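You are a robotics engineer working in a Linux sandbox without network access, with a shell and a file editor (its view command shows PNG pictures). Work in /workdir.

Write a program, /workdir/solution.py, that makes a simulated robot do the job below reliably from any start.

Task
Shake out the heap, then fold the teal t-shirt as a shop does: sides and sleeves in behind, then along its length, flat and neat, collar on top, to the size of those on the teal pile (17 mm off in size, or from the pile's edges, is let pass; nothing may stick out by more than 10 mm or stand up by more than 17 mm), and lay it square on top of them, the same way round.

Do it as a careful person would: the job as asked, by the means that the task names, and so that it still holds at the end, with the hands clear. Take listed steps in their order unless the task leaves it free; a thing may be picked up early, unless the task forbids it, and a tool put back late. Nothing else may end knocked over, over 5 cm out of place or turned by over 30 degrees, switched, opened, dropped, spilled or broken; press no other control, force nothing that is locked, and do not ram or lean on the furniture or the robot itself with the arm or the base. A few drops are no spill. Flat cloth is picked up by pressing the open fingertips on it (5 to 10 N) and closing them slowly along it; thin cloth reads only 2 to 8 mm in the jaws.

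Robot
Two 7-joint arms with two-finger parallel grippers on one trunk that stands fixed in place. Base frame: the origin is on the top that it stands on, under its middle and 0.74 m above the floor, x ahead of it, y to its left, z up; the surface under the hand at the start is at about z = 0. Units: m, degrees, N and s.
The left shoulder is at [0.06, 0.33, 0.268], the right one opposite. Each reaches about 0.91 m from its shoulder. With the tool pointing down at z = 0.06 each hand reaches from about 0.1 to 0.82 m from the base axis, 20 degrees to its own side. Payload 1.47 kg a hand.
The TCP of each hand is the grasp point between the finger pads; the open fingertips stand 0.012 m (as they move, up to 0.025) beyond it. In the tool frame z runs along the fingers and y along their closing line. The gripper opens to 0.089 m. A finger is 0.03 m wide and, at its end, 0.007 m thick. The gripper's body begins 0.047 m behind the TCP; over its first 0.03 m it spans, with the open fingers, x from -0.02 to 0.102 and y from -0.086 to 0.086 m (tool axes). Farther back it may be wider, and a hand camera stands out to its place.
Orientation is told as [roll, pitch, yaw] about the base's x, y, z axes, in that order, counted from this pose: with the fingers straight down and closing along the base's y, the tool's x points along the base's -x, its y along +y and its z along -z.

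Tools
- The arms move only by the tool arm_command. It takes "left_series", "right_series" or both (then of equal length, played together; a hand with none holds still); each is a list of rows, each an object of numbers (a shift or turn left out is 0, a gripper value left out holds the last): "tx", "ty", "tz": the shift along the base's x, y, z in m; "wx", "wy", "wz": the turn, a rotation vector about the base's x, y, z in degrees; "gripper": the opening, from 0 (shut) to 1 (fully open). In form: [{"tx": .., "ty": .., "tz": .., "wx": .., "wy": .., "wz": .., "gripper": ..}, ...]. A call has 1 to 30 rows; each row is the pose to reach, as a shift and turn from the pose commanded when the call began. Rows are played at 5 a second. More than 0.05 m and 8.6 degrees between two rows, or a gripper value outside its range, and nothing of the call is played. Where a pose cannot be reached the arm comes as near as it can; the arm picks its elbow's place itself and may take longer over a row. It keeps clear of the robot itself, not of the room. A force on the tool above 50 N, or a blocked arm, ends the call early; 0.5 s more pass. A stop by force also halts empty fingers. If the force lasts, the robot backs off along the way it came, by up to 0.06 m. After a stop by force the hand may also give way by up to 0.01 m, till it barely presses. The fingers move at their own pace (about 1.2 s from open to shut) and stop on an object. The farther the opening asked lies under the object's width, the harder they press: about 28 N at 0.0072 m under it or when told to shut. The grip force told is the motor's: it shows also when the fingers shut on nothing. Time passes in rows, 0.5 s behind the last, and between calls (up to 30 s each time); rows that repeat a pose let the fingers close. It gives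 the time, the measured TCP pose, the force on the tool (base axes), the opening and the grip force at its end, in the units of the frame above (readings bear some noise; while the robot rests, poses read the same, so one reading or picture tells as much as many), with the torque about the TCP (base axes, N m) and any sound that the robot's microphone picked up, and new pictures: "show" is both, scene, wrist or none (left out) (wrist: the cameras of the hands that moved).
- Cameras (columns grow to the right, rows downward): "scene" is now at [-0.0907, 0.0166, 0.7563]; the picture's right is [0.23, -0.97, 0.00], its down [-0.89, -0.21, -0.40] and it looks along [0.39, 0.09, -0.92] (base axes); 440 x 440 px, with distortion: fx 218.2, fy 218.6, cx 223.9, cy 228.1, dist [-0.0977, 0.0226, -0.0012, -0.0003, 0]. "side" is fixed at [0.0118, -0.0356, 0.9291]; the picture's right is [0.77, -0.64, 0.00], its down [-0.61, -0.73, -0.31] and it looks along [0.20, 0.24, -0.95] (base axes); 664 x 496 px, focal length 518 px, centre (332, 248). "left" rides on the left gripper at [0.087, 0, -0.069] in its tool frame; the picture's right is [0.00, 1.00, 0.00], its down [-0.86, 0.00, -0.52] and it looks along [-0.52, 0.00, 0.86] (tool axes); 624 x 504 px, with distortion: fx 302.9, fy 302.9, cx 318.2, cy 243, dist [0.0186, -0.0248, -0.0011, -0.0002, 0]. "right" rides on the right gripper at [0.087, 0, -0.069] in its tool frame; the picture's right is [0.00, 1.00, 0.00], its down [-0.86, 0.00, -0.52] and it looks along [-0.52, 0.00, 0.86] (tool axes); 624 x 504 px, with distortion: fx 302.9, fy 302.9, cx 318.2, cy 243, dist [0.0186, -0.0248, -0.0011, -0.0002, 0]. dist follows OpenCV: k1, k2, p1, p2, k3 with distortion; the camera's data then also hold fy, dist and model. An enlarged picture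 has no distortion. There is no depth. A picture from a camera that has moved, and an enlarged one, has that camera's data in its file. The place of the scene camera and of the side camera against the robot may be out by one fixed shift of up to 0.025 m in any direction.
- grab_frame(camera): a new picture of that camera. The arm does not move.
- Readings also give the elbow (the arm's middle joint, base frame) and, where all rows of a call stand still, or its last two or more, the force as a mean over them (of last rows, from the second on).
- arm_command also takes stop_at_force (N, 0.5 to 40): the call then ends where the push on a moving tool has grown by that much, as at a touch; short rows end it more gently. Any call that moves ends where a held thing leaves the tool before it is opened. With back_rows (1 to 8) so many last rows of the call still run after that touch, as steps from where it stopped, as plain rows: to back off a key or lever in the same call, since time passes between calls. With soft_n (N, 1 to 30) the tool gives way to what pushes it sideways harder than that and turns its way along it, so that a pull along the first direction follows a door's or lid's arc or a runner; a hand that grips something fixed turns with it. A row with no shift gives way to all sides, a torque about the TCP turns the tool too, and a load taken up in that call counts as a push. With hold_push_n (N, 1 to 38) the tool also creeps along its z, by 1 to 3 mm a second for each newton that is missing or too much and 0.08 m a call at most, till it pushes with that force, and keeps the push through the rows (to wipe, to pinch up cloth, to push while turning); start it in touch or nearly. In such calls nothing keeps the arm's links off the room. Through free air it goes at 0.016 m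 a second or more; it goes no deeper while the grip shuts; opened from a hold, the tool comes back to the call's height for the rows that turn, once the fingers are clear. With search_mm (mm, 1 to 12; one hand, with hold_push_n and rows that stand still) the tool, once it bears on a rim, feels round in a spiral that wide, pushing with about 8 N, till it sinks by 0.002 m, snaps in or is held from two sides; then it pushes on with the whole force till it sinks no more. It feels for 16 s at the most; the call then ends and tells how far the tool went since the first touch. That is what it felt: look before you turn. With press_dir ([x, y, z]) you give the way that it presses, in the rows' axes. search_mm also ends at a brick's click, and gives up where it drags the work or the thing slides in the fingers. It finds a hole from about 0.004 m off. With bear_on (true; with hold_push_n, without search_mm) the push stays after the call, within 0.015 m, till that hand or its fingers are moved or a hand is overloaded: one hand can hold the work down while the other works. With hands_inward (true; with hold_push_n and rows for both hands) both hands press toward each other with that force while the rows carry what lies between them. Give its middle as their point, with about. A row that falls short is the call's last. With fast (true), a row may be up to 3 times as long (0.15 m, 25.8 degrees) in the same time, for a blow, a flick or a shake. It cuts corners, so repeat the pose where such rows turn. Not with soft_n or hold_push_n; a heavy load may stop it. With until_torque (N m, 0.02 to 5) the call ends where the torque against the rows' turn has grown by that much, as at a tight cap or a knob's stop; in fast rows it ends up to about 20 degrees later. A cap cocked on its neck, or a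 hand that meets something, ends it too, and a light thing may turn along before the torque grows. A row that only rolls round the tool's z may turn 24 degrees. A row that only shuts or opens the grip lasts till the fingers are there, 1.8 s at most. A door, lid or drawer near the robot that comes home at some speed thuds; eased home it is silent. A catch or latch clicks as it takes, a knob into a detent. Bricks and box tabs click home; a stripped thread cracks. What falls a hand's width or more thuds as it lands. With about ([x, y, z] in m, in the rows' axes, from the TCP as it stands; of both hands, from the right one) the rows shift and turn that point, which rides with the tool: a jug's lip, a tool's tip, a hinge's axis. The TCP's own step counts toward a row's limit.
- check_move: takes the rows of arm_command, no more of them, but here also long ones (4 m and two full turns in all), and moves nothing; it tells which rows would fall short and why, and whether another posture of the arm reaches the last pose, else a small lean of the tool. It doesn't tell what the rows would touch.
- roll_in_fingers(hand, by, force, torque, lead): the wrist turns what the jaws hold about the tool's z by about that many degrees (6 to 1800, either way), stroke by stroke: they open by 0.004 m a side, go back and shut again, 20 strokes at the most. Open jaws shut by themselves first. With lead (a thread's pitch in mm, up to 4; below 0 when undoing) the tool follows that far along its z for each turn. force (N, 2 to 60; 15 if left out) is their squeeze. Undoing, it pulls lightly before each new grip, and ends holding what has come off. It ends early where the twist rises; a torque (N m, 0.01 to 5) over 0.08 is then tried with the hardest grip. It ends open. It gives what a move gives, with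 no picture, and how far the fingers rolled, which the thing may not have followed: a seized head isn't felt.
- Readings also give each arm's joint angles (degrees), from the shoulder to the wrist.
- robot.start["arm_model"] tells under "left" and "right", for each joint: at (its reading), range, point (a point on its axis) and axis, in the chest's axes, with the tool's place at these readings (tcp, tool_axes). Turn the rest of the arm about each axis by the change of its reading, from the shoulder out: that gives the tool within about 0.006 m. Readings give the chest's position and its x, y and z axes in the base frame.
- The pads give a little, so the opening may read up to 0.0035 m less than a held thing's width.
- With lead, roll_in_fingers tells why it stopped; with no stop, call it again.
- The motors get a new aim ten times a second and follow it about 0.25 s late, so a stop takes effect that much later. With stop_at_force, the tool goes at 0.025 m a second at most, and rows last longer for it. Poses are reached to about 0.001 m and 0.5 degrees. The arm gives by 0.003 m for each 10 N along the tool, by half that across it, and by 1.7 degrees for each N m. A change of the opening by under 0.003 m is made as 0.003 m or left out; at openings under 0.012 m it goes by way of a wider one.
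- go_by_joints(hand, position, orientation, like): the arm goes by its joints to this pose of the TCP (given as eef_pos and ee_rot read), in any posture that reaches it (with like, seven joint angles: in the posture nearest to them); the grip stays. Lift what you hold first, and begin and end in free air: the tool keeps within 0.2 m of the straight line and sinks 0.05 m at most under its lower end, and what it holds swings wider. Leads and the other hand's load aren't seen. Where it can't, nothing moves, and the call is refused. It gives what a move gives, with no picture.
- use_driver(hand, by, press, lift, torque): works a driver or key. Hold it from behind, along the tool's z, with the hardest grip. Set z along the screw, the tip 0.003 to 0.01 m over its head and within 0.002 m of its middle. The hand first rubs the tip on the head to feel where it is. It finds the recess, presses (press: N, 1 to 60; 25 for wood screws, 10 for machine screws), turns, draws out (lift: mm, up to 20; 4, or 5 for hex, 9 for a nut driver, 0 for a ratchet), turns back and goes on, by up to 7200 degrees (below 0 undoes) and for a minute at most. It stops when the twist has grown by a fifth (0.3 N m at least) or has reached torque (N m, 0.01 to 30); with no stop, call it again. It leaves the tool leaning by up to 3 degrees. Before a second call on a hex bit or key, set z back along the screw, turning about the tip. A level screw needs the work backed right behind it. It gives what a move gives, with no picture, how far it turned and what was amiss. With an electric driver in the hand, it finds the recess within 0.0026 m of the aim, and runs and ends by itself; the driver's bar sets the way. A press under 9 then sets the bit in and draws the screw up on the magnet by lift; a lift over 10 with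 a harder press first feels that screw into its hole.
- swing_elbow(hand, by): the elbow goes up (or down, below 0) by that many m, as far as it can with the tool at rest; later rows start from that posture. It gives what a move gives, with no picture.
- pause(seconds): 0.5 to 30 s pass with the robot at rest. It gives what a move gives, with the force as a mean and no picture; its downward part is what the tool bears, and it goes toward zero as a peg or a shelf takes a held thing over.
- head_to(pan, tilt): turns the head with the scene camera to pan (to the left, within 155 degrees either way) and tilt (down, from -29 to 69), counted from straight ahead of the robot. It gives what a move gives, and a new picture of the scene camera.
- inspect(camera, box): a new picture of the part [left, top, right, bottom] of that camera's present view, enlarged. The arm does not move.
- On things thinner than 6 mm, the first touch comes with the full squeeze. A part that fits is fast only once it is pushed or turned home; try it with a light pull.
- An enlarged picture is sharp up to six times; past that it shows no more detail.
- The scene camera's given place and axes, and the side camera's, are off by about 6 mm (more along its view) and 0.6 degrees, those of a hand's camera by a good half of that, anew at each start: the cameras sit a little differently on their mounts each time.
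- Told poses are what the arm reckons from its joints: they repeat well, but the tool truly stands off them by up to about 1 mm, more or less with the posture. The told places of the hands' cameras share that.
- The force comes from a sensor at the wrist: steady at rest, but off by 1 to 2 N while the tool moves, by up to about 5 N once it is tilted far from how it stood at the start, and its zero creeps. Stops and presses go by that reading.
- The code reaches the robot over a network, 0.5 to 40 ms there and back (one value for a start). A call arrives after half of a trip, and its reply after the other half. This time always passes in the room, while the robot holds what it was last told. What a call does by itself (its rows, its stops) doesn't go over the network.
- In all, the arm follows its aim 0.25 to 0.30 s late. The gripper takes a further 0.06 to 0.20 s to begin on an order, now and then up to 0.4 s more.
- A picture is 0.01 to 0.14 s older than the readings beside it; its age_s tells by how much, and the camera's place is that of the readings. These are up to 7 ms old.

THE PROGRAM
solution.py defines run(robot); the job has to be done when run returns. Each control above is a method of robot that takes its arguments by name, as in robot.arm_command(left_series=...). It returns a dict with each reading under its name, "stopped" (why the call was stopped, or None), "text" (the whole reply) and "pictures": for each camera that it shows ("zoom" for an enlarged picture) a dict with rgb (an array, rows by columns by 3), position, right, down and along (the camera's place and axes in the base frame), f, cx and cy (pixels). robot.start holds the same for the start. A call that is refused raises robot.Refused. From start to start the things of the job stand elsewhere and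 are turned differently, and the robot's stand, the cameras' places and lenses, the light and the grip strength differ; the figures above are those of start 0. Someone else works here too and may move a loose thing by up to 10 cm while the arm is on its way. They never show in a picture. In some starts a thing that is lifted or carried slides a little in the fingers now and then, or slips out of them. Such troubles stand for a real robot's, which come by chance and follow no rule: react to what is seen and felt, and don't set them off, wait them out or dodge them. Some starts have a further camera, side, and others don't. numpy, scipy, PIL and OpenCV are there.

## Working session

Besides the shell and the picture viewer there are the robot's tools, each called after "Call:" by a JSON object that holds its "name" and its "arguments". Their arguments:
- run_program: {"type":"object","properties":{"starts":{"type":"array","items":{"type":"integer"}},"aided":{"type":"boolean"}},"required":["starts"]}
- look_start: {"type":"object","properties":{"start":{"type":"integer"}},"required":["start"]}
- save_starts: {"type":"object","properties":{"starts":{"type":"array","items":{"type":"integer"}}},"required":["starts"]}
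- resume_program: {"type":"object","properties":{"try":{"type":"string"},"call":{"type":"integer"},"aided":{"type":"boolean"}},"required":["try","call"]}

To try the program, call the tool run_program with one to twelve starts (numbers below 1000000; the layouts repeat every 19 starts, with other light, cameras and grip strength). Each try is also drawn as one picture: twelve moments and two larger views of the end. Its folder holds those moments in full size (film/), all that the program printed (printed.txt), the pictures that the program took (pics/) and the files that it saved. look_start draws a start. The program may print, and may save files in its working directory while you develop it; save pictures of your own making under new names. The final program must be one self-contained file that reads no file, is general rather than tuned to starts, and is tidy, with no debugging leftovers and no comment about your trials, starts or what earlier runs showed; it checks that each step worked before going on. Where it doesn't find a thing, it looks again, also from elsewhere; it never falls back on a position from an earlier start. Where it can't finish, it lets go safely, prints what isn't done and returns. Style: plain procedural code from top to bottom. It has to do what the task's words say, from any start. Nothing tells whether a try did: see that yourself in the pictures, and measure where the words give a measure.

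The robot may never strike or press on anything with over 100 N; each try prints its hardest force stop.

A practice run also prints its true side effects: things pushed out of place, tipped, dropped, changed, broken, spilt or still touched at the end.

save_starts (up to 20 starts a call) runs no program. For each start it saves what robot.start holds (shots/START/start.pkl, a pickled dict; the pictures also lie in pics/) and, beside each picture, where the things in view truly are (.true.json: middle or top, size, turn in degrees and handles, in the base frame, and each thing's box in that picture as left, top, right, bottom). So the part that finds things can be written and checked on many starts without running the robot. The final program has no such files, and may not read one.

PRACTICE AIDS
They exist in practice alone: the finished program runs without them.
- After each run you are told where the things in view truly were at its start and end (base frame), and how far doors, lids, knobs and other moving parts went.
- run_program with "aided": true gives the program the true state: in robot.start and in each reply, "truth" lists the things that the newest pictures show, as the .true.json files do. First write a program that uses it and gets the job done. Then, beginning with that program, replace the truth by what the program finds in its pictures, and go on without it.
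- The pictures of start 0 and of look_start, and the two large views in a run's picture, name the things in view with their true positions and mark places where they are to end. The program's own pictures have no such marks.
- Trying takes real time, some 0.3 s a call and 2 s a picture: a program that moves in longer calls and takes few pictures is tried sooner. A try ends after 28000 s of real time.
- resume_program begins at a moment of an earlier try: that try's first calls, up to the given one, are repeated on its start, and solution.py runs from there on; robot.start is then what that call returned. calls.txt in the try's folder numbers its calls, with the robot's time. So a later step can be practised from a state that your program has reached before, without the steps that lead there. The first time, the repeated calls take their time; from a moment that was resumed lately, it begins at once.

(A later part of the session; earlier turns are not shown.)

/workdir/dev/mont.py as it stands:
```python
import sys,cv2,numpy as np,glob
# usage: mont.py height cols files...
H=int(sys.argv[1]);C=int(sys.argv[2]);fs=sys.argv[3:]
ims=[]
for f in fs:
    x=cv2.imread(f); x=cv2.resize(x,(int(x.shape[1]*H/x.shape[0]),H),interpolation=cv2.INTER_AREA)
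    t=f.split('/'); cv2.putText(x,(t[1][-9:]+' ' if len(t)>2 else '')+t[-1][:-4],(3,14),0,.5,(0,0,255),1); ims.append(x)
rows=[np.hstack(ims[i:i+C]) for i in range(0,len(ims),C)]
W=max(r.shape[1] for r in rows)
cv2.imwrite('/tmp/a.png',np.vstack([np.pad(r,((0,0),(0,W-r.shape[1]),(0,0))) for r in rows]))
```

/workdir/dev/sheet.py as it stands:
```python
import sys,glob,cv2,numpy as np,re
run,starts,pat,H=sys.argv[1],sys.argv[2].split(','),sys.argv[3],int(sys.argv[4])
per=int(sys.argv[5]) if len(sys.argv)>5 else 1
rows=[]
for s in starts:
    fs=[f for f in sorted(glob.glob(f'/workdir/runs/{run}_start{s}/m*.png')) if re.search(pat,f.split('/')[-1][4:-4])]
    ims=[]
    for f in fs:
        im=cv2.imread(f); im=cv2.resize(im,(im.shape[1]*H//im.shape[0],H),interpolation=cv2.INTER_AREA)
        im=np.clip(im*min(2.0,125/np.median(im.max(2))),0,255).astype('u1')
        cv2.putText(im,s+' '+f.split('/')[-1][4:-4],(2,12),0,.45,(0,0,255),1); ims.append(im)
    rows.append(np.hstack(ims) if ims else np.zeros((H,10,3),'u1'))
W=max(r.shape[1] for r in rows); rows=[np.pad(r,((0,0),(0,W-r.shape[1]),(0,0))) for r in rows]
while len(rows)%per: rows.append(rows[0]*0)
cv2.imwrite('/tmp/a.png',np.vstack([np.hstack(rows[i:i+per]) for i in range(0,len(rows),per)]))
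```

Call:
{"name": "run_program", "arguments": {"starts": [0,5,6,9,3,10,2,1]}}

```text
start 0: the program ran to its end; ended at 183 s after 86 calls; force stops 0; side effects: none; picture: runs/019_start0/film.png
truly, at the start (base frame, m): teal t-shirt middle [0.169, 0.057, 0.032], its own corners (two of the hem, then the upper outer ends) [[0.165, 0.136, 0.001], [0.174, 0.064, 0.001], [0.071, 0.008, 0.001], [0.246, 0.112, 0.001]], the middle of its top edge [0.147, -0.027, 0.005], 20% lying open
truly, at the end (base frame, m): teal t-shirt middle [0.434, -0.034, 0.007], its own corners (two of the hem, then the upper outer ends) [[0.33, -0.041, 0.002], [0.465, -0.258, 0.003], [0.278, -0.191, 0.004], [0.52, 0.215, 0.011]], the middle of its top edge [0.321, 0.064, 0.002], 59% lying open

start 5: the program ran to its end; ended at 204 s after 102 calls; force stops 0; side effects: none; picture: runs/019_start5/film.png
truly, at the start (base frame, m): teal t-shirt middle [0.169, 0.057, 0.032], its own corners (two of the hem, then the upper outer ends) [[0.165, 0.136, 0.001], [0.174, 0.064, 0.001], [0.071, 0.008, 0.001], [0.246, 0.112, 0.001]], the middle of its top edge [0.147, -0.027, 0.005], 20% lying open
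truly, at the end (base frame, m): teal t-shirt middle [0.376, 0.04, 0.006], its own corners (two of the hem, then the upper outer ends) [[0.523, 0.226, 0.012], [0.568, -0.082, 0.002], [0.354, -0.203, 0.007], [0.291, 0.247, 0.01]], the middle of its top edge [0.377, 0.038, 0.007], 63% lying open

start 6: the program ran to its end; ended at 204 s after 107 calls; force stops 0; side effects: none; picture: runs/019_start6/film.png
truly, at the start (base frame, m): teal t-shirt middle [0.169, 0.057, 0.032], its own corners (two of the hem, then the upper outer ends) [[0.165, 0.136, 0.001], [0.174, 0.064, 0.001], [0.071, 0.008, 0.001], [0.246, 0.112, 0.001]], the middle of its top edge [0.147, -0.027, 0.005], 20% lying open
truly, at the end (base frame, m): teal t-shirt middle [0.342, -0.064, 0.006], its own corners (two of the hem, then the upper outer ends) [[0.581, -0.031, 0.004], [0.43, -0.288, 0.003], [0.133, -0.221, 0.014], [0.404, 0.154, 0.001]], the middle of its top edge [0.332, -0.075, 0.006], 69% lying open

start 9: the program ran to its end; ended at 192 s after 105 calls; force stops 0; side effects: none; picture: runs/019_start9/film.png
truly, at the start (base frame, m): teal t-shirt middle [0.169, 0.057, 0.032], its own corners (two of the hem, then the upper outer ends) [[0.165, 0.136, 0.001], [0.174, 0.064, 0.001], [0.071, 0.008, 0.001], [0.246, 0.112, 0.001]], the middle of its top edge [0.147, -0.027, 0.005], 20% lying open; folded teal t-shirt middle [0.147, 0.539, 0.031], turned -71.0 degrees; folded teal t-shirt middle [0.155, 0.549, 0.01], turned -74.0 degrees
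truly, at the end (base frame, m): teal t-shirt middle [0.398, -0.021, 0.006], its own corners (two of the hem, then the upper outer ends) [[0.64, 0.035, 0.01], [0.491, -0.237, 0.009], [0.21, -0.193, 0.011], [0.421, 0.21, 0.006]], the middle of its top edge [0.387, -0.033, 0.006], 68% lying open

start 3: the program ran to its end; ended at 66 s after 31 calls; force stops 0; side effects: tee is still touched; picture: runs/019_start3/film.png
truly, at the start (base frame, m): teal t-shirt middle [0.151, 0.063, 0.032], its own corners (two of the hem, then the upper outer ends) [[0.155, -0.016, 0.001], [0.146, 0.056, 0.001], [0.249, 0.112, 0.001], [0.074, 0.008, 0.001]], the middle of its top edge [0.173, 0.147, 0.005], 20% lying open; folded teal t-shirt middle [0.089, 0.508, 0.031], turned -95.0 degrees
truly, at the end (base frame, m): teal t-shirt middle [0.194, 0.025, 0.271], its own corners (two of the hem, then the upper outer ends) [[0.146, -0.106, 0.067], [0.212, 0.185, 0.081], [0.236, 0.257, 0.356], [0.159, -0.222, 0.358]], the middle of its top edge [0.182, 0.022, 0.275], 15% lying open; folded teal t-shirt middle [0.089, 0.508, 0.031], turned -95.0 degrees

start 10: the program ran to its end; ended at 174 s after 100 calls; force stops 0; side effects: none; picture: runs/019_start10/film.png
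truly, at the start (base frame, m): teal t-shirt middle [0.151, 0.063, 0.032], its own corners (two of the hem, then the upper outer ends) [[0.155, -0.016, 0.001], [0.146, 0.056, 0.001], [0.249, 0.112, 0.001], [0.074, 0.008, 0.001]], the middle of its top edge [0.173, 0.147, 0.005], 20% lying open; folded teal t-shirt middle [0.14, 0.526, 0.031], turned -96.0 degrees; folded teal t-shirt middle [0.149, 0.524, 0.01], turned -98.0 degrees
truly, at the end (base frame, m): teal t-shirt middle [0.408, 0.02, 0.006], its own corners (two of the hem, then the upper outer ends) [[0.216, -0.132, 0.012], [0.235, 0.183, 0.004], [0.468, 0.246, 0.006], [0.492, -0.216, 0.007]], the middle of its top edge [0.411, 0.011, 0.006], 66% lying open

start 2: the program ran to its end; ended at 54 s after 28 calls; force stops 0; side effects: tee is still touched; picture: runs/019_start2/film.png
truly, at the start (base frame, m): teal t-shirt middle [0.476, 0.292, 0.032], its own corners (two of the hem, then the upper outer ends) [[0.424, 0.232, 0.001], [0.468, 0.29, 0.001], [0.581, 0.257, 0.001], [0.383, 0.307, 0.001]], the middle of its top edge [0.551, 0.335, 0.005], 20% lying open; folded teal t-shirt middle [0.222, -0.096, 0.031], turned 59.0 degrees; folded teal t-shirt middle [0.206, -0.097, 0.01], turned 57.0 degrees
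truly, at the end (base frame, m): teal t-shirt middle [0.451, 0.247, 0.278], its own corners (two of the hem, then the upper outer ends) [[0.372, 0.127, 0.087], [0.555, 0.364, 0.094], [0.602, 0.43, 0.373], [0.318, 0.081, 0.354]], the middle of its top edge [0.454, 0.257, 0.258], 13% lying open; folded teal t-shirt middle [0.222, -0.096, 0.031], turned 59.0 degrees; folded teal t-shirt middle [0.206, -0.097, 0.01], turned 57.0 degrees

start 1: the program ran to its end; ended at 173 s after 95 calls; force stops 0; side effects: none; picture: runs/019_start1/film.png
truly, at the start (base frame, m): teal t-shirt middle [0.485, 0.274, 0.032], its own corners (two of the hem, then the upper outer ends) [[0.538, 0.333, 0.001], [0.493, 0.276, 0.001], [0.381, 0.309, 0.001], [0.578, 0.259, 0.001]], the middle of its top edge [0.41, 0.231, 0.005], 20% lying open; folded teal t-shirt middle [0.264, -0.012, 0.031], turned 64.0 degrees; folded teal t-shirt middle [0.25, -0.012, 0.01], turned 61.0 degrees
truly, at the end (base frame, m): teal t-shirt middle [0.465, 0.277, 0.005], its own corners (two of the hem, then the upper outer ends) [[0.708, 0.272, 0.01], [0.508, 0.039, 0.002], [0.271, 0.139, 0.005], [0.564, 0.491, 0.01]], the middle of its top edge [0.473, 0.271, 0.006], 68% lying open; folded teal t-shirt middle [0.263, -0.012, 0.031], turned 64.0 degrees; folded teal t-shirt middle [0.25, -0.012, 0.01], turned 61.0 degrees
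```

```bash
cd /workdir && for s in 0 5 6 9 3 10 2 1; do echo "--- $s"; grep -v "press\|edge\|^pile\|relief\|^shirt" runs/019_start$s/log.txt | cut -c1-230; done
```

```text
--- 0
== spread 18.3
work place 1 [ 0.43 -0.01] 0 -0.067
both ends: room -0.235 {'left': [0.07, 0.0, 0.0, 28.09, -35.29, -18.83], 'right': [0.25, 0.12, 0.0, 33.9, 0.0, 0.0]}
draw left [0.493 0.262] 0.03 1
pinched t 42.4 | l [0.254, 0.117, 0.029] F4.6 gap 0.0033 q[-18, -20, 76, 162, 43, 29, 50]
pinched t 62.7 | r [0.295, 0.072, 0.027] F3.6 gap 0.0036 q[47, 19, 11, 129, -8, 31, 22]
stretch 0.238 1.7
hang top 0.02 print 824
work place -1 [0.39 0.03] -170 -0.08
laid t 83.7 | l [0.269, 0.25, 0.032] F0.6 gap 0.0026 q[-38, -29, 69, 165, 40, 46, 81] | r [0.352, -0.212, 0.031] F1.5 gap 0.0033 q[30, -3, -8, 161, -1, 22, -76]
first -172 width 0.321 [0.308 0.314] [0.065, 0.062]
TEST across 0.03 4.5 0.002 0 room 0.028 {'right': [0.419, -0.031, 0.003, -108.065, 3.101, 9.507], 'left': [0.352, 0.159, 0.003, -63.496, 0.0, -0.0]} e [-0.989, -0.148]
pinched t 98.1 | r [0.422, -0.02, 0.031] F3.6 gap 0.0023 q[21, 18, 17, 134, 1, 19, 144] | l [0.353, 0.159, 0.029] F3.3 gap 0.0023 q[-2, 1, 32, 156, -1, 23, -32]
RESULT {'right': 0.0023, 'left': 0.0023}
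TEST along 0.024 5 0.008 0 room 0.03 {'right': [0.396, -0.082, 0.003, -18.065, 0.0, 0.0], 'left': [0.369, 0.112, 0.003, 26.504, 0.0, 0.0]} e [-0.989, -0.148]
pinched t 113.5 | r [0.396, -0.081, 0.03] F3.4 gap 0.004 q[14, 13, 21, 139, -10, 28, 62] | l [0.37, 0.112, 0.03] F3.4 gap 0.002 q[-10, 9, 43, 147, -14, 26, 72]
RESULT {'right': 0.0023, 'left': 0.0017}
== spread 118.5
both ends: room -0.012 {'right': [0.36, -0.2, 0.0, 102.82, 0.0, 0.0], 'left': [0.28, 0.24, 0.0, -83.12, -2.4, 19.86]}
draw left [0.406 0.296] 0.03 1
pinched t 132.7 | l [0.284, 0.247, 0.028] F6.1 gap 0.0036 q[0, -10, 33, 165, -16, 36, -37]
pinched t 150.8 | r [0.522, -0.074, 0.027] F4.6 gap 0.0013 q[25, 28, 3, 115, -3, 36, -75]
pinched t 160.1 | r [0.52, -0.07, 0.028] F7.0 gap 0.0043 q[25, 28, 4, 114, -3, 36, -75]
stretch 0.25 2.0
hang top 0.0 print 0
laid t 176.1 | l [0.51, 0.234, 0.03] F0.5 gap 0.0033 q[-2, 18, 14, 130, -9, 31, -81] | r [0.51, -0.254, 0.031] F3.6 gap 0.0043 q[13, 17, -4, 131, 2, 31, -81]
first 22 width 0.298 [0.309 0.248] [0.02, 0.017]
Traceback (most recent call last):
  File "solution.py", line 1353, in run
    work(robot)
    ~~~~^^^^^^^
  File "solution.py", line 1409, in work
    flap_test(robot, P['n'] + 2 * k)
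    ~~~~~~~~~^^^^^^^^^^^^^^^^^^^^^^^
  File "solution.py", line 1372, in flap_test
    raise Spoilt('bad lay')
<run_path>.Spoilt: bad lay

--- 5
== spread 18.1
   elbow left [0.09 0.22 0.54] [-0.0149, 0.196, 0.5229] 18.1
      -> [0.0969, 0.2159, 0.541] 21.5 [-107.6, -33.8, 0.5, 136.1, 0.6, 83.7, 2.3]
work place 1 [0.43 0.03] 10 -0.083
both ends: room -0.232 {'left': [0.07, 0.0, 0.0, 26.96, -35.65, -18.14], 'right': [0.26, 0.11, 0.0, 33.29, 0.0, 0.0]}
draw left [0.5   0.257] 0.03 1
   elbow left [-0.08  0.43  0.51] [-0.135, 0.277, 0.4859] 28.2
      -> [-0.0819, 0.4259, 0.511] 32.4 [34.0, -45.4, 0.1, 136.0, 18.1, 89.1, -89.1]
pinched t 46.3 | l [0.256, 0.113, 0.029] F3.0 gap 0.0036 q[-20, -20, 78, 162, 44, 30, 50]
pinched t 65.7 | r [0.305, 0.069, 0.027] F3.7 gap 0.0036 q[47, 20, 11, 129, -7, 31, 20]
stretch 0.236 1.9
hang top -0.023 print 318
work place -1 [0.39 0.03] -170 -0.084
laid t 86.2 | l [0.27, 0.245, 0.032] F1.4 gap 0.0032 q[-36, -27, 68, 165, 37, 45, 78] | r [0.352, -0.209, 0.03] F2.3 gap 0.0032 q[29, -3, -7, 160, -1, 22, -76]
first -169 width 0.318 [0.293 0.291] [0.052, 0.067]
TEST across 0.03 5.5 0.002 4 room 0.026 {'left': [0.422, -0.005, 0.003, 74.435, -6.88, -39.606], 'right': [0.351, 0.183, 0.003, 117.699, 22.135, -33.557]} e [-0.982, -0.191]
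pinched t 110.0 | l [0.423, -0.002, 0.032] F3.6 gap 0.0028 q[141, -56, -117, 134, -32, 13, 115] | r [0.35, 0.187, 0.031] F3.9 gap 0.0 q[62, 62, 20, 59, -46, 93, -29]
RESULT {'left': 0.0013, 'right': 0.0}
TEST along 0.02 6.5 0.008 0 room 0.03 {'right': [0.401, -0.057, 0.003, -15.565, 0.0, 0.0], 'left': [0.369, 0.136, 0.003, 27.699, 0.0, 0.0]} e [-0.982, -0.191]
pinched t 132.9 | r [0.402, -0.056, 0.029] F6.0 gap 0.0032 q[29, 15, 9, 135, -5, 28, 57] | l [0.369, 0.134, 0.028] F4.6 gap 0.0008 q[131, -24, -105, 147, -46, 33, 93]
RESULT {'right': 0.0028, 'left': 0.0004}
== spread 137.7
both ends: room 0.03 {'right': [0.35, -0.19, 0.0, 108.96, 0.0, 0.0], 'left': [0.29, 0.25, 0.0, -95.07, 1.77, 19.92]}
   elbow left [0.   0.38 0.56] [0.1631, 0.479, 0.5051] 140.2
      -> [0.0, 0.377, 0.5561] 142.6 [38.5, -25.1, 0.9, 114.7, 0.7, 72.2, -0.7]
pinched t 154.1 | r [0.354, -0.19, 0.027] F4.3 gap 0.0048 q[40, 0, -14, 158, 0, 21, -83] | l [0.292, 0.253, 0.028] F8.2 gap 0.0032 q[34, -9, -6, 166, -33, 36, -37]
stretch 0.26 2.9
hang top -0.038 print 529
laid t 167.6 | l [0.266, 0.27, 0.032] F-0.3 gap 0.0032 q[40, -15, -27, 167, -11, 40, -67] | r [0.355, -0.234, 0.031] F0.7 gap 0.0043 q[35, -4, -18, 161, -4, 22, -89]
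first -171 width 0.323 [0.306 0.304] [0.069, 0.067]
TEST across 0.034 3.5 0.004 0 room 0.021 {'right': [0.393, -0.027, 0.003, -109.811, 3.389, 9.408], 'left': [0.326, 0.16, 0.003, -57.975, 0.0, -0.0]} e [-0.988, -0.156]
pinched t 183.6 | r [0.397, -0.016, 0.031] F2.8 gap 0.0043 q[23, 16, 17, 138, 1, 16, 148] | l [0.326, 0.159, 0.029] F4.0 gap 0.0036 q[38, -2, -5, 160, -1, 22, -24]
RESULT {'right': 0.0043, 'left': 0.0032}
TEST along 0.03 3.5 0.012 0 room 0.03 {'right': [0.367, -0.076, 0.003, -19.811, 0.0, 0.0], 'left': [0.346, 0.114, 0.003, 32.025, 0.0, 0.0]} e [-0.988, -0.156]
pinched t 199.1 | r [0.368, -0.075, 0.029] F2.9 gap 0.0036 q[17, 10, 20, 143, -8, 26, 65] | l [0.346, 0.113, 0.03] F3.4 gap 0.0052 q[28, 3, 8, 152, -1, 24, 70]
RESULT {'right': 0.0032, 'left': 0.002}
end t 204.1 | l [0.345, 0.114, 0.088] F-0.2 gap 0.03 q[28, -7, 8, 150, 1, 36, 68] | r [0.367, -0.076, 0.088] F0.0 gap 0.0304 q[16, 0, 23, 142, 0, 37, 59]
--- 6
== spread 17.9
   elbow left [0.06 0.19 0.53] [-0.032, 0.198, 0.5179] 17.9
      -> [0.055, 0.1881, 0.5298] 21.0 [-88.8, -38.6, -1.9, 141.7, -1.2, 76.7, 6.2]
work place 1 [0.41 0.01] 0 -0.061
both ends: room -0.237 {'left': [0.06, 0.01, 0.0, 27.1, -35.61, -18.22], 'right': [0.25, 0.12, 0.0, 33.22, 0.0, 0.0]}
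draw left [0.493 0.26 ] 0.03 1
   elbow left [-0.05  0.44  0.52] [-0.1168, 0.3351, 0.5081] 26.9
      -> [-0.0512, 0.4379, 0.522] 28.7 [44.1, -41.5, -0.1, 134.0, 17.9, 86.3, -86.9]
pinched t 42.8 | l [0.252, 0.118, 0.029] F4.9 gap 0.0043 q[-7, -14, 63, 164, 32, 25, 58]
pinched t 63.0 | r [0.302, 0.076, 0.027] F5.9 gap 0.004 q[50, 20, 8, 127, -5, 31, 19]
stretch 0.233 2.2
hang top 0.002 print 409
work place -1 [ 0.35 -0.05] 140 -0.08
laid t 85.5 | l [0.435, 0.174, 0.031] F2.0 gap 0.0025 q[-23, 14, 43, 142, -20, 28, 76] | r [0.141, -0.176, 0.034] F0.7 gap 0.0037 q[37, -14, 27, 166, 8, 50, 5]
   travel room 0.0 2
first 138 width 0.316 [0.291 0.285] [0.05, 0.063]
TEST across 0.024 5 0.016 0 room 0.03 {'right': [0.338, -0.078, 0.003, 17.601, 0.0, 0.0], 'left': [0.438, 0.083, 0.003, 66.79, 0.0, 0.0]} e [-0.737, 0.676]
   elbow left [0.06 0.32 0.57] [-0.0372, 0.2581, 0.5401] 90.1
      -> [0.063, 0.3159, 0.5651] 92.7 [66.5, -7.5, 3.4, 96.1, -23.3, 86.7, 78.9]
pinched t 103.6 | r [0.339, -0.078, 0.029] F3.4 gap 0.0012 q[23, 6, 17, 148, -4, 24, 27] | l [0.439, 0.082, 0.029] F3.9 gap 0.0043 q[48, 17, -14, 132, 8, 30, 93]
RESULT {'right': 0.0012, 'left': 0.0037}
TEST along 0.03 5 0.003 0 room 0.03 {'right': [0.289, -0.107, 0.003, 107.601, -0.0, 0.0], 'left': [0.431, 0.032, 0.003, -23.21, 0.0, 0.0]} e [-0.737, 0.676]
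pinched t 122.2 | r [0.29, -0.106, 0.029] F5.4 gap 0.004 q[31, -2, 12, 159, 1, 22, -64] | l [0.431, 0.032, 0.028] F4.0 gap 0.0031 q[40, 20, -1, 127, 1, 32, 14]
RESULT {'right': 0.0037, 'left': 0.0028}
== spread 126.8
both ends: room 0.03 {'right': [0.17, -0.15, 0.0, 60.75, -14.66, -26.18], 'left': [0.45, 0.16, 0.0, 32.52, 0.0, 0.0]}
pinched t 148.5 | r [0.169, -0.151, 0.03] F3.8 gap 0.0031 q[26, 0, 32, 155, -1, 54, 0] | l [0.452, 0.163, 0.03] F5.5 gap 0.0037 q[23, 13, 0, 138, 1, 27, 54]
stretch 0.26 3.2
hang top -0.008 print 484
laid t 163.5 | l [0.451, 0.194, 0.032] F1.4 gap 0.0028 q[39, 12, -19, 140, 9, 27, 45] | r [0.126, -0.194, 0.035] F1.1 gap 0.0028 q[29, -16, 37, 167, 12, 54, -8]
   travel room -0.006 2
first 149 width 0.317 [0.316 0.307] [0.06, 0.064]
TEST across 0.03 5.5 0.002 4 room 0.03 {'right': [0.303, -0.119, 0.003, 24.981, 1.689, -3.626], 'left': [0.377, 0.068, 0.003, 80.801, 3.949, -0.639]} e [-0.857, 0.515]
pinched t 178.5 | r [0.305, -0.12, 0.029] F3.3 gap 0.0009 q[8, -1, 33, 158, -6, 24, 22] | l [0.379, 0.067, 0.029] F3.0 gap 0.0009 q[48, 10, -8, 144, 0, 21, 121]
RESULT {'right': 0.0009, 'left': 0.0009}
TEST along 0.02 6.5 0.008 0 room 0.03 {'left': [0.251, -0.137, 0.003, -65.019, 0.0, 0.0], 'right': [0.363, 0.02, 0.003, -9.199, -29.614, 4.796]} e [-0.857, 0.515]
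pinched t 198.9 | l [0.252, -0.137, 0.028] F5.0 gap 0.0031 q[54, 25, 13, 120, -9, 34, 9] | r [0.364, 0.02, 0.033] F5.1 gap 0.0019 q[17, 32, 23, 111, 11, 58, 41]
RESULT {'left': 0.0028, 'right': 0.0019}
end t 204.4 | l [0.251, -0.136, 0.086] F-0.1 gap 0.0295 q[52, 18, 16, 119, -7, 43, 7] | r [0.362, 0.02, 0.092] F0.6 gap 0.0301 q[16, 25, 24, 110, 13, 66, 42]
--- 9
== spread 19.9
   elbow left [0.02 0.2  0.53] [-0.058, 0.2291, 0.5221] 19.9
      -> [0.017, 0.2001, 0.5321] 23.0 [-72.4, -37.6, -1.9, 141.0, -1.2, 76.5, -5.7]
work place 1 [ 0.41 -0.01] 0 -0.061
both ends: room -0.234 {'left': [0.07, 0.01, 0.0, 27.19, -35.58, -18.28], 'right': [0.25, 0.12, 0.0, 33.4, 0.0, 0.0]}
draw left [0.497 0.259] 0.03 1
   elbow left [-0.08  0.43  0.51] [-0.119, 0.344, 0.5049] 28.4
      -> [-0.0752, 0.429, 0.514] 30.5 [36.1, -44.4, -0.5, 135.4, 17.7, 88.4, -88.1]
pinched t 45.3 | l [0.254, 0.117, 0.029] F6.9 gap 0.0032 q[-16, -18, 73, 163, 40, 28, 52]
pinched t 65.5 | r [0.304, 0.08, 0.027] F4.4 gap 0.0036 q[48, 21, 10, 127, -7, 31, 21]
stretch 0.252 1.6
hang top -0.023 print 563
work place -1 [ 0.39 -0.07] 160 -0.064
laid t 86.8 | l [0.398, 0.188, 0.03] F0.1 gap 0.0028 q[-45, 11, 64, 149, -23, 26, 98] | r [0.23, -0.282, 0.034] F0.0 gap 0.0032 q[28, -12, -13, 166, -4, 49, -50]
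first 162 width 0.315 [0.292 0.308] [0.055, 0.069]
TEST across 0.034 3.5 0.004 0 room 0.026 {'right': [0.365, -0.168, 0.003, 41.601, 0.0, 0.0], 'left': [0.373, 0.035, 0.003, 98.065, 1.403, -9.901]} e [-0.948, 0.317]
   elbow left [0.02 0.37 0.56] [0.1471, 0.442, 0.53] 93.1
      -> [0.022, 0.365, 0.561] 96.7 [44.0, -20.2, 1.1, 112.9, 0.9, 63.1, -0.7]
pinched t 107.7 | r [0.366, -0.167, 0.029] F4.3 gap 0.0043 q[27, 2, 0, 154, 0, 23, -13] | l [0.375, 0.023, 0.031] F2.3 gap 0.0028 q[28, 13, 14, 142, 10, 17, 130]
RESULT {'right': 0.0041, 'left': 0.0028}
TEST along 0.03 3.5 0.012 0 room 0.03 {'right': [0.319, -0.198, 0.003, -48.399, 0.0, 0.0], 'left': [0.372, -0.016, 0.003, 8.065, 0.0, 0.0]} e [-0.948, 0.317]
pinched t 123.7 | r [0.32, -0.198, 0.03] F3.2 gap 0.0041 q[17, -7, 10, 165, 4, 21, 72] | l [0.372, -0.017, 0.03] F2.5 gap 0.0041 q[28, 20, 19, 129, -12, 32, 64]
RESULT {'right': 0.0041, 'left': 0.0041}
== spread 128.0
both ends: room 0.03 {'right': [0.23, -0.3, 0.0, 49.69, -19.41, -22.88], 'left': [0.38, 0.13, 0.0, -120.2, 0.0, 0.0]}
pinched t 136.7 | r [0.231, -0.298, 0.031] F6.8 gap 0.0032 q[27, -8, -4, 165, -16, 52, -12] | l [0.384, 0.125, 0.026] F6.4 gap 0.0041 q[31, 7, 1, 147, 0, 23, -87]
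stretch 0.27 2.8
hang top -0.042 print 450
laid t 151.0 | l [0.404, 0.204, 0.031] F0.4 gap 0.0041 q[25, 4, -5, 150, 0, 24, -101] | r [0.222, -0.294, 0.036] F-1.0 gap 0.0028 q[30, -13, -19, 166, -6, 51, -32]
first 156 width 0.323 [0.322 0.313] [0.068, 0.07]
TEST across 0.03 4.5 0.002 0 room 0.03 {'right': [0.358, -0.084, 0.003, 31.981, 0.0, 0.0], 'left': [0.419, 0.104, 0.003, 90.228, -0.0, 0.0]} e [-0.914, 0.407]
pinched t 168.4 | r [0.359, -0.083, 0.029] F3.6 gap 0.0036 q[34, 7, 4, 146, -1, 25, 8] | l [0.42, 0.103, 0.029] F4.1 gap 0.0028 q[15, 13, 16, 138, -6, 28, 127]
RESULT {'right': 0.0036, 'left': 0.0024}
TEST along 0.024 5 0.008 0 room 0.03 {'right': [0.308, -0.108, 0.003, 121.981, -0.0, 0.0], 'left': [0.414, 0.054, 0.003, 0.228, 0.0, 0.0]} e [-0.914, 0.407]
pinched t 187.7 | r [0.309, -0.108, 0.029] F4.5 gap 0.0032 q[38, 0, 3, 157, 0, 22, -80] | l [0.414, 0.054, 0.029] F3.2 gap 0.0 q[13, 18, 23, 132, -14, 31, 48]
RESULT {'right': 0.0028, 'left': 0.0}
end t 192.1 | l [0.413, 0.054, 0.087] F-0.6 gap 0.03 q[11, 9, 26, 131, -6, 39, 43] | r [0.308, -0.108, 0.088] F-0.3 gap 0.0295 q[43, -11, -1, 155, 0, 36, -79]
--- 3
== spread 18.4
work place 1 [ 0.41 -0.03] -10 -0.064
both ends: room -0.246 {'left': [0.06, -0.0, 0.0, 33.99, -33.16, -22.36], 'right': [0.25, 0.11, 0.0, 26.66, 0.0, 0.0]}
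draw left [0.486 0.253] 0.03 1
pinched t 36.6 | l [0.251, 0.113, 0.029] F8.3 gap 0.0036 q[-17, -19, 75, 163, 42, 28, 46]
pinched t 52.2 | r [0.106, 0.071, 0.03] F5.7 gap 0.0028 q[54, 18, 22, 131, 12, 44, 41]
stretch 0.26 1.8
hang top -0.008 print 0
   >> 65.6 the right forearm leant on something, up to 31 N / stopped in row 8 (right hand): the arm was blocked (forearm on something outside); the commanded pose is now the measured one [([-0.128, 0.178, 0.442], [0.2367, 0.2588,
Traceback (most recent call last):
  File "solution.py", line 1353, in run
    work(robot)
    ~~~~^^^^^^^
  File "solution.py", line 1408, in work
    spread(robot)
    ~~~~~~^^^^^^^
  File "solution.py", line 1056, in spread
    S['e'] = shake_and_lay(robot)
             ~~~~~~~~~~~~~^^^^^^^
  File "solution.py", line 1043, in shake_and_lay
    glide(robot, *[holding(centre + s * e, sign * e, half, height, cams) for s, height in STROKE], step=0.04)
    ~~~~~^^^^^^^^^^^^^^^^^^^^^^^^^^^^^^^^^^^^^^^^^^^^^^^^^^^^^^^^^^^^^^^^^^^^^^^^^^^^^^^^^^^^^^^^^^^^^^^^^^^^
  File "solution.py", line 273, in glide
    play(robot, {h: np.array(V) for h, V in rows.items()}, gaps, **options)
    ~~~~^^^^^^^^^^^^^^^^^^^^^^^^^^^^^^^^^^^^^^^^^^^^^^^^^^^^^^^^^^^^^^^^^^^
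  File "solution.py", line 246, in play
    raise Halt('an arm was stopped')
<run_path>.Halt: an arm was stopped

--- 10
== spread 19.1
   elbow left [0.08 0.18 0.53] [-0.0129, 0.1829, 0.516] 19.1
      -> [0.0679, 0.1831, 0.5269] 22.2 [-93.9, -39.7, -1.9, 139.9, 2.2, 84.8, 34.0]
work place 1 [ 0.41 -0.01] 0 -0.061
both ends: room -0.239 {'left': [0.06, -0.0, 0.0, 34.16, -33.1, -22.46], 'right': [0.25, 0.11, 0.0, 28.77, 0.0, 0.0]}
draw left [0.488 0.261] 0.03 1
   elbow left [-0.09  0.44  0.5 ] [-0.129, 0.36, 0.496] 29.9
      -> [-0.0839, 0.442, 0.5029] 31.4 [37.8, -48.1, -0.6, 139.2, 23.7, 91.3, -95.5]
pinched t 40.9 | l [0.247, 0.112, 0.029] F7.6 gap 0.0036 q[-19, -23, 79, 162, 48, 31, 44]
pinched t 56.8 | r [0.107, 0.083, 0.03] F3.4 gap 0.0029 q[55, 19, 21, 128, 12, 46, 42]
stretch 0.26 2.6
hang top -0.001 print 0
laid t 72.0 | l [0.489, 0.244, 0.03] F0.8 gap 0.0036 q[-98, -43, 109, 130, 58, 49, 49] | r [0.491, -0.263, 0.03] F0.2 gap 0.0029 q[31, 16, -21, 135, 11, 30, -89]
first -2 width 0.319 [0.3   0.306] [0.045, 0.061]
TEST along 0.02 6.5 0.008 0 room 0.03 {'left': [0.422, 0.1, 0.003, -22.056, 0.0, -0.0], 'right': [0.446, -0.088, 0.003, 32.519, 0.0, 0.0]} e [1.0, -0.026]
   elbow left [0.02 0.42 0.55] [-0.135, 0.2491, 0.4781] 77.0
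      -> [0.011, 0.4149, 0.549] 79.3 [60.9, -29.3, 1.9, 117.9, -15.6, 74.1, 44.9]
pinched t 90.5 | l [0.423, 0.099, 0.029] F5.7 gap 0.0036 q[51, 14, -18, 137, 9, 28, 3] | r [0.447, -0.087, 0.029] F4.6 gap 0.0 q[37, 17, -4, 131, 2, 30, -2]
RESULT {'left': 0.0029, 'right': 0.0}
TEST across 0.034 3.5 0.004 0 room 0.03 {'left': [0.439, 0.153, 0.003, 67.944, 0.0, 0.0], 'right': [0.415, -0.048, 0.003, 122.519, 0.0, 0.0]} e [1.0, -0.026]
pinched t 107.6 | l [0.44, 0.152, 0.029] F4.4 gap 0.0029 q[54, 14, -28, 139, 13, 28, 82] | r [0.417, -0.047, 0.029] F3.2 gap 0.0029 q[47, 17, -8, 131, 4, 30, -87]
RESULT {'left': 0.0029, 'right': 0.0029}
== spread 112.0
both ends: room 0.03 {'left': [0.47, 0.24, 0.0, -79.34, 0.0, 0.0], 'right': [0.5, -0.2, 0.0, 87.23, 0.0, 0.0]}
pinched t 123.1 | l [0.474, 0.243, 0.028] F5.6 gap 0.004 q[66, 22, -51, 137, 33, 33, -92] | r [0.505, -0.204, 0.028] F6.6 gap 0.0032 q[34, 19, -18, 130, 11, 31, -79]
stretch 0.26 4.2
hang top -0.013 print 0
laid t 137.1 | l [0.489, 0.241, 0.03] F0.7 gap 0.004 q[130, -30, -120, 132, -42, 39, -41] | r [0.49, -0.263, 0.031] F0.4 gap 0.0029 q[32, 15, -22, 135, 12, 30, -83]
first 4 width 0.318 [0.312 0.309] [0.061, 0.067]
TEST along 0.03 3.5 0.012 0 room 0.03 {'left': [0.427, 0.094, 0.003, -20.228, 0.0, -0.0], 'right': [0.457, -0.091, 0.003, 31.699, 0.0, 0.0]} e [0.998, 0.07]
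   elbow left [0.04 0.34 0.57] [0.133, 0.4311, 0.539] 141.8
      -> [0.0439, 0.3399, 0.5651] 144.2 [32.5, -13.8, -0.1, 99.8, 17.6, 89.9, -77.0]
pinched t 152.4 | l [0.428, 0.094, 0.029] F4.1 gap 0.0032 q[25, 15, 6, 136, -3, 28, 15] | r [0.458, -0.091, 0.031] F2.5 gap 0.0036 q[40, 18, -8, 129, 6, 32, -5]
RESULT {'left': 0.0032, 'right': 0.0032}
TEST across 0.03 4.5 0.002 0 room 0.03 {'left': [0.437, 0.149, 0.003, 69.772, 0.0, 0.0], 'right': [0.423, -0.054, 0.003, 121.699, 0.0, 0.0]} e [0.998, 0.07]
pinched t 169.6 | l [0.438, 0.149, 0.029] F4.6 gap 0.004 q[25, 12, 0, 139, 0, 27, 94] | r [0.424, -0.053, 0.03] F3.3 gap 0.0023 q[49, 18, -12, 131, 6, 30, -88]
RESULT {'left': 0.004, 'right': 0.0023}
end t 174.1 | l [0.437, 0.149, 0.087] F0.4 gap 0.03 q[26, 3, 0, 138, 0, 37, 95] | r [0.424, -0.054, 0.088] F-0.1 gap 0.0304 q[49, 10, -12, 130, 2, 40, -86]
--- 2
== spread 18.1
   elbow left [0.04 0.39 0.56] [-0.0561, 0.3479, 0.5421] 18.1
      -> [0.042, 0.385, 0.56] 21.7 [72.9, -21.4, 1.4, 139.2, -1.6, 44.2, 6.0]
work place 1 [0.47 0.27] -40 -0.068
both ends: room 0.023 {'right': [0.37, 0.31, 0.0, -7.24, 19.84, -2.52], 'left': [0.59, 0.25, 0.0, -20.25, 0.0, 0.0]}
   elbow left [-0.06  0.34  0.54] [-0.0459, 0.4259, 0.5291] 25.4
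      -> [-0.0631, 0.34, 0.5391] 27.1 [4.7, -34.7, -0.1, 133.6, 0.1, 63.2, 0.1]
pinched t 42.5 | r [0.379, 0.309, 0.03] F6.1 gap 0.0037 q[60, 61, 14, 59, -37, 60, 94] | l [0.588, 0.255, 0.028] F6.4 gap 0.0031 q[7, 28, 0, 114, -1, 37, -10]
stretch 0.22 2.1
Traceback (most recent call last):
  File "solution.py", line 1353, in run
    work(robot)
    ~~~~^^^^^^^
  File "solution.py", line 1408, in work
    spread(robot)
    ~~~~~~^^^^^^^
  File "solution.py", line 1056, in spread
    S['e'] = shake_and_lay(robot)
             ~~~~~~~~~~~~~^^^^^^^
  File "solution.py", line 1040, in shake_and_lay
    sign = -1 if front_shows(turn_head(robot, np.r_[centre, z - 0.15]), centre, ahead, z) else 1
                 ~~~~~~~~~~~^^^^^^^^^^^^^^^^^^^^^^^^^^^^^^^^^^^^^^^^^^^^^^^^^^^^^^^^^^^^^
  File "solution.py", line 1014, in front_shows
    top = np.mean([-extent(o, np.array([t, 0.0]), np.array([0.0, -1.0]), 0.015) for t in (-0.1, 0.1)])
                    ~~~~~~^^^^^^^^^^^^^^^^^^^^^^^^^^^^^^^^^^^^^^^^^^^^^^^^^^^^^
  File "solution.py", line 553, in extent
    raise Spoilt('the cloth does not lie as it should')
<run_path>.Spoilt: the cloth does not lie as it should

--- 1
== spread 19.6
   elbow left [0.07 0.3  0.56] [-0.1031, 0.215, 0.4892] 19.6
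      -> [0.068, 0.3039, 0.5651] 23.6 [70.7, -5.0, 1.5, 118.4, -18.5, 71.7, 109.3]
work place 1 [0.49 0.29] -30 -0.071
both ends: room 0.02 {'right': [0.38, 0.31, 0.0, 10.63, 19.66, 3.69], 'left': [0.59, 0.26, 0.0, -8.52, 0.0, 0.0]}
   elbow left [-0.04  0.37  0.55] [0.0041, 0.4418, 0.538] 25.9
      -> [-0.0362, 0.3618, 0.5479] 27.7 [19.1, -30.1, 1.1, 132.4, -17.4, 60.7, 48.1]
pinched t 42.1 | r [0.385, 0.315, 0.03] F5.3 gap 0.0023 q[58, 58, 14, 66, -38, 50, 78] | l [0.588, 0.262, 0.029] F6.0 gap 0.0026 q[25, 30, -19, 113, 15, 38, -11]
stretch 0.25 2.2
hang top -0.034 print 614
work place -1 [0.47 0.27] 140 -0.062
laid t 61.3 | l [0.566, 0.507, 0.03] F0.1 gap 0.0023 q[11, 34, -33, 112, 27, 41, 17] | r [0.253, 0.135, 0.031] F1.8 gap 0.0023 q[31, 30, 36, 119, -28, 39, 12]
first 139 width 0.316 [0.284 0.278] [0.05, 0.07]
TEST along 0.03 3.5 0.012 0 room 0.03 {'right': [0.411, 0.218, 0.003, 103.058, -0.0, 0.0], 'left': [0.525, 0.37, 0.003, -21.71, 0.0, 0.0]} e [-0.755, 0.656]
pinched t 75.6 | r [0.412, 0.219, 0.029] F3.2 gap 0.0036 q[35, 54, 32, 77, -31, 57, -29] | l [0.526, 0.369, 0.03] F3.2 gap 0.0023 q[28, 22, -32, 128, 22, 33, -42]
RESULT {'right': 0.0033, 'left': 0.0023}
TEST across 0.03 4.5 0.002 0 room 0.03 {'right': [0.36, 0.196, 0.003, 13.058, 0.0, 0.0], 'left': [0.516, 0.32, 0.003, 68.29, 0.0, 0.0]} e [-0.755, 0.656]
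pinched t 93.3 | r [0.36, 0.197, 0.029] F4.6 gap 0.0026 q[45, 42, 18, 93, -16, 47, 57] | l [0.516, 0.32, 0.029] F4.3 gap 0.0033 q[47, 25, -45, 129, 31, 35, 47]
RESULT {'right': 0.0026, 'left': 0.0026}
== spread 98.6
both ends: room 0.03 {'right': [0.27, 0.15, 0.0, 64.03, 0.0, 0.0], 'left': [0.57, 0.48, 0.0, 33.07, 0.0, 0.0]}
pinched t 114.9 | r [0.275, 0.148, 0.026] F6.7 gap 0.0043 q[43, 30, 23, 115, -19, 37, 15] | l [0.574, 0.476, 0.028] F4.9 gap 0.0036 q[21, 36, -39, 112, 33, 43, -5]
stretch 0.25 3.4
hang top -0.029 print 484
laid t 128.6 | l [0.566, 0.507, 0.031] F1.0 gap 0.0036 q[20, 38, -43, 111, 36, 44, -8] | r [0.253, 0.135, 0.031] F0.3 gap 0.004 q[42, 26, 25, 120, -18, 36, 14]
first 138 width 0.318 [0.299 0.299] [0.048, 0.067]
TEST along 0.024 5 0.008 0 room 0.03 {'right': [0.414, 0.222, 0.003, 117.944, -0.0, 0.0], 'left': [0.523, 0.383, 0.003, -19.699, 0.0, 0.0]} e [-0.749, 0.663]
   elbow left [0.17 0.29 0.54] [0.1551, 0.1941, 0.5149] 134.4
      -> [0.168, 0.286, 0.542] 137.7 [22.2, 12.9, 0.3, 65.5, -14.0, 113.8, 130.1]
pinched t 150.6 | r [0.414, 0.223, 0.028] F4.2 gap 0.004 q[42, 52, 22, 75, -21, 55, -49] | l [0.524, 0.383, 0.029] F3.9 gap 0.002 q[-2, 19, -3, 129, 2, 30, -28]
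RESULT {'right': 0.0023, 'left': 0.002}
TEST across 0.024 5 0.016 0 room 0.03 {'right': [0.362, 0.204, 0.003, 27.944, 0.0, 0.0], 'left': [0.498, 0.339, 0.003, 70.301, 0.0, 0.0]} e [-0.749, 0.663]
pinched t 168.7 | r [0.362, 0.205, 0.029] F4.6 gap 0.0023 q[54, 42, 7, 91, -6, 47, 36] | l [0.5, 0.339, 0.029] F4.4 gap 0.0033 q[-4, 15, 3, 135, -1, 29, 70]
RESULT {'right': 0.0023, 'left': 0.0026}
end t 173.3 | l [0.499, 0.339, 0.088] F0.7 gap 0.0297 q[-4, 7, 3, 134, 0, 38, 69] | r [0.361, 0.204, 0.086] F0.4 gap 0.0297 q[53, 36, 8, 90, -5, 53, 35]
```

```bash
cd /workdir && python3 dev/sheet.py 019 0,5,6,9,10,1 'v\d' 200 1; python3 -c "
import cv2; print(cv2.imread('/tmp/a.png').shape)"
```

```text
(1200, 2104, 3)
```

View /tmp/a.png

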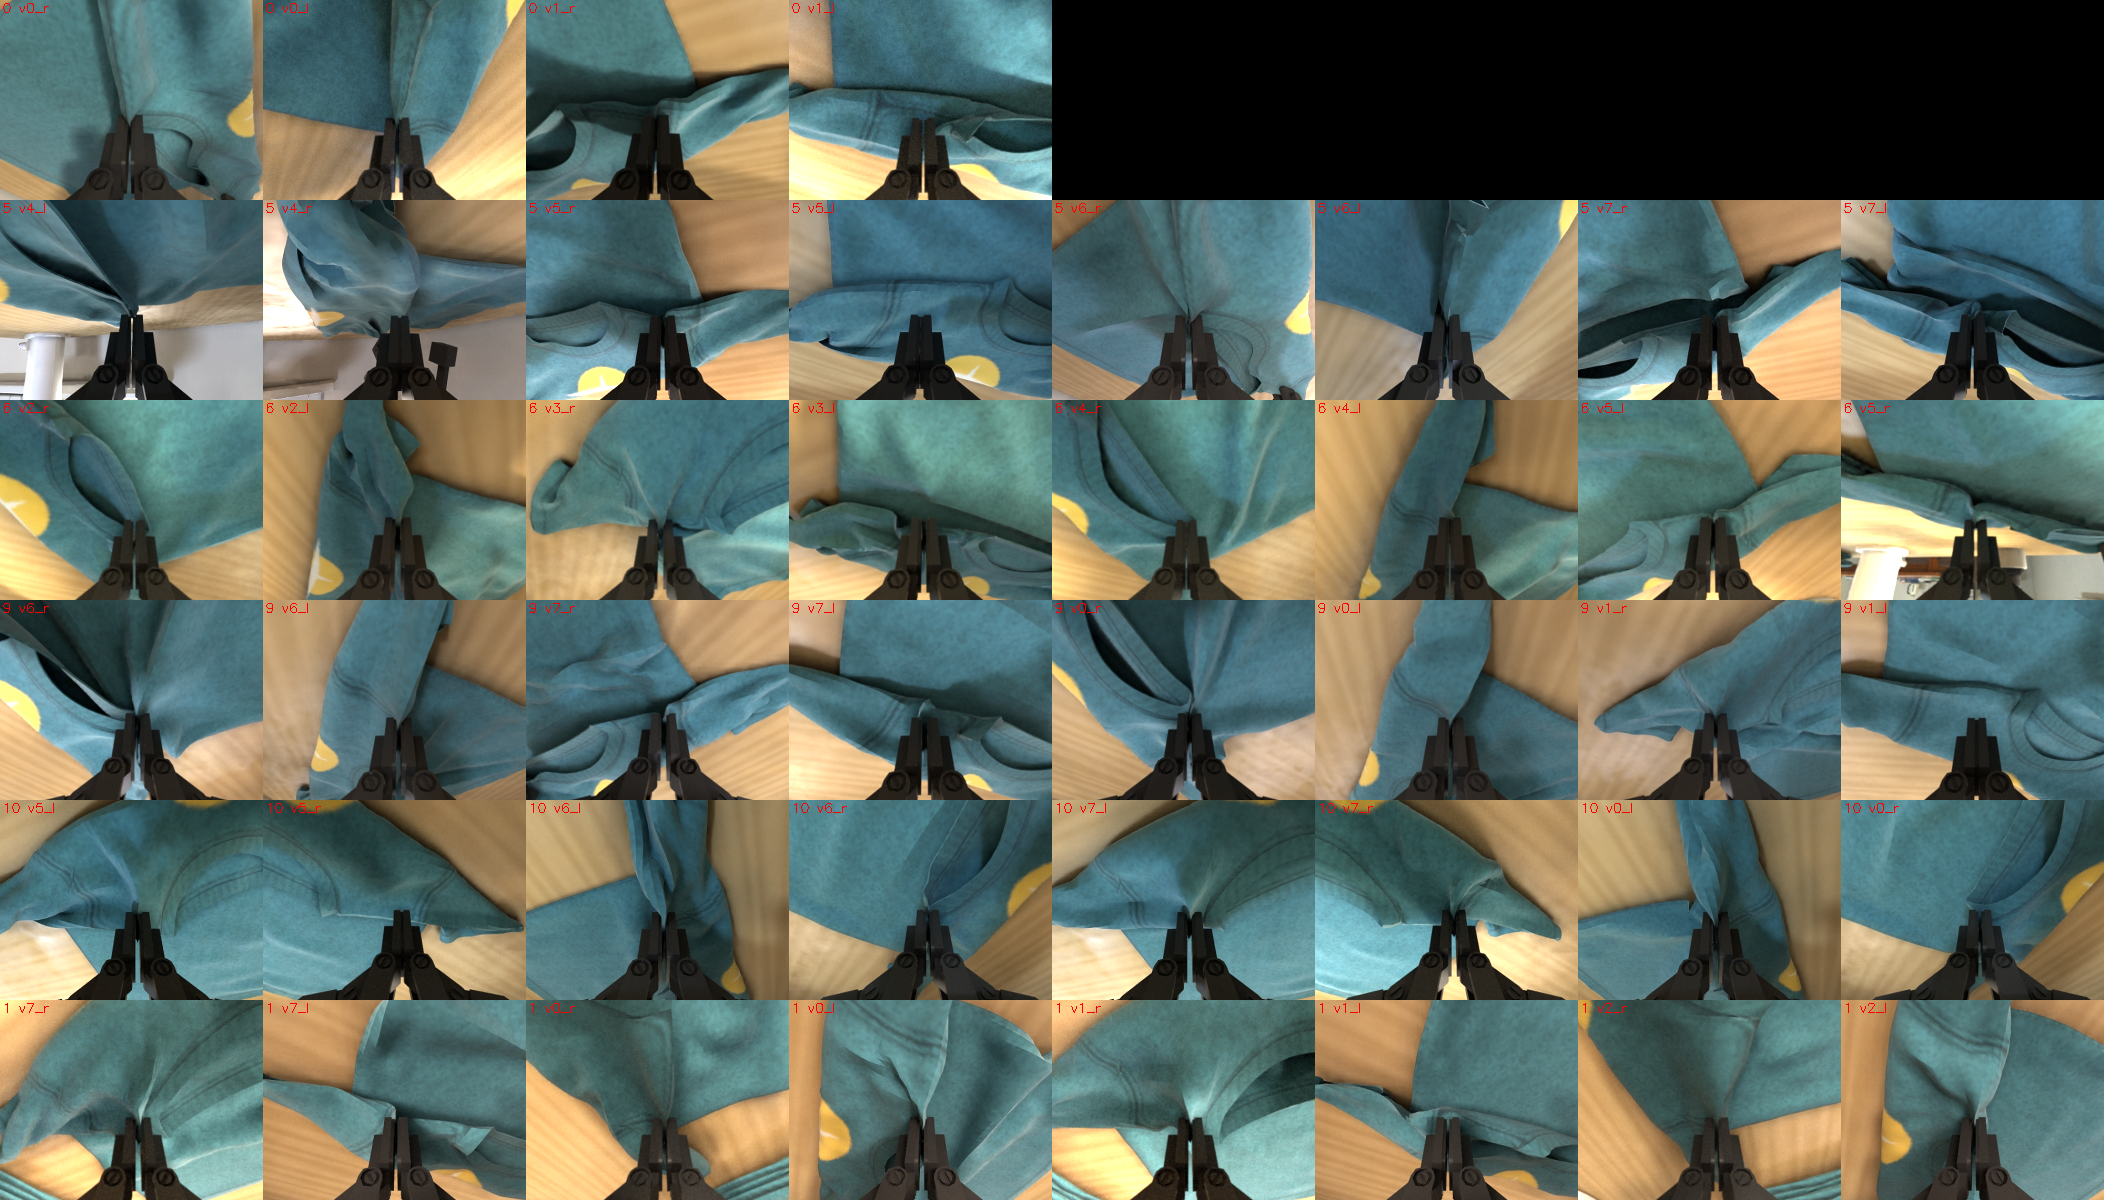

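```bash
cd /workdir
grep ">>" runs/019_start3/log.txt; cat runs/019_start3/calls.txt | tail -8 | cut -c1-250; ls runs/019_start2 runs/019_start2/pics runs/019_start3/film; python3 dev/mont.py 420 4 runs/019_start3/film/$(ls runs/019_start3/film | tail -1) runs/019_start3/film/$(ls runs/019_start3/film | tail -2 | head -1) runs/019_start2/m*hang.png $(ls runs/019_start2/pics/*scene.png | tail -1)
```

```text
   >> 65.6 the right forearm leant on something, up to 31 N / stopped in row 8 (right hand): the arm was blocked (forearm on something outside); the commanded pose is now the measured one [([-0.128, 0.178, 0.442], [0.2367, 0.2588, 0.3763]), ([-0.1842, -0.499, 0.2902], [0.1503, -0.2398, 0.3792])]
24 55.8 s arm_command
25 56.8 s arm_command
26 57.6 s arm_command
27 59.1 s arm_command
28 59.9 s arm_command
29 62.1 s arm_command
30 63.5 s head_to
31 65.6 s arm_command
runs/019_start2:
calls.txt
film
film.png
log.txt
m01_search.png
m02_rpile.png
m03_heap.png
m04_hang.png
pics
printed.txt
solution.py

runs/019_start2/pics:
000_left.json
000_left.png
000_right.json
000_right.png
000_scene.json
000_scene.png
000_side.json
000_side.png
001_scene.json
001_scene.png
002_scene.json
002_scene.png
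007_left.json
007_left.png
010_left.json
010_left.png
012_left.json
012_left.png
016_left.json
016_left.png
034_scene.json
034_scene.png

runs/019_start3/film:
00_0s.png
01_1s.png
02_3s.png
03_15s.png
04_26s.png
05_31s.png
06_37s.png
07_44s.png
08_50s.png
09_62s.png
10_63s.png
11_66s.png
```

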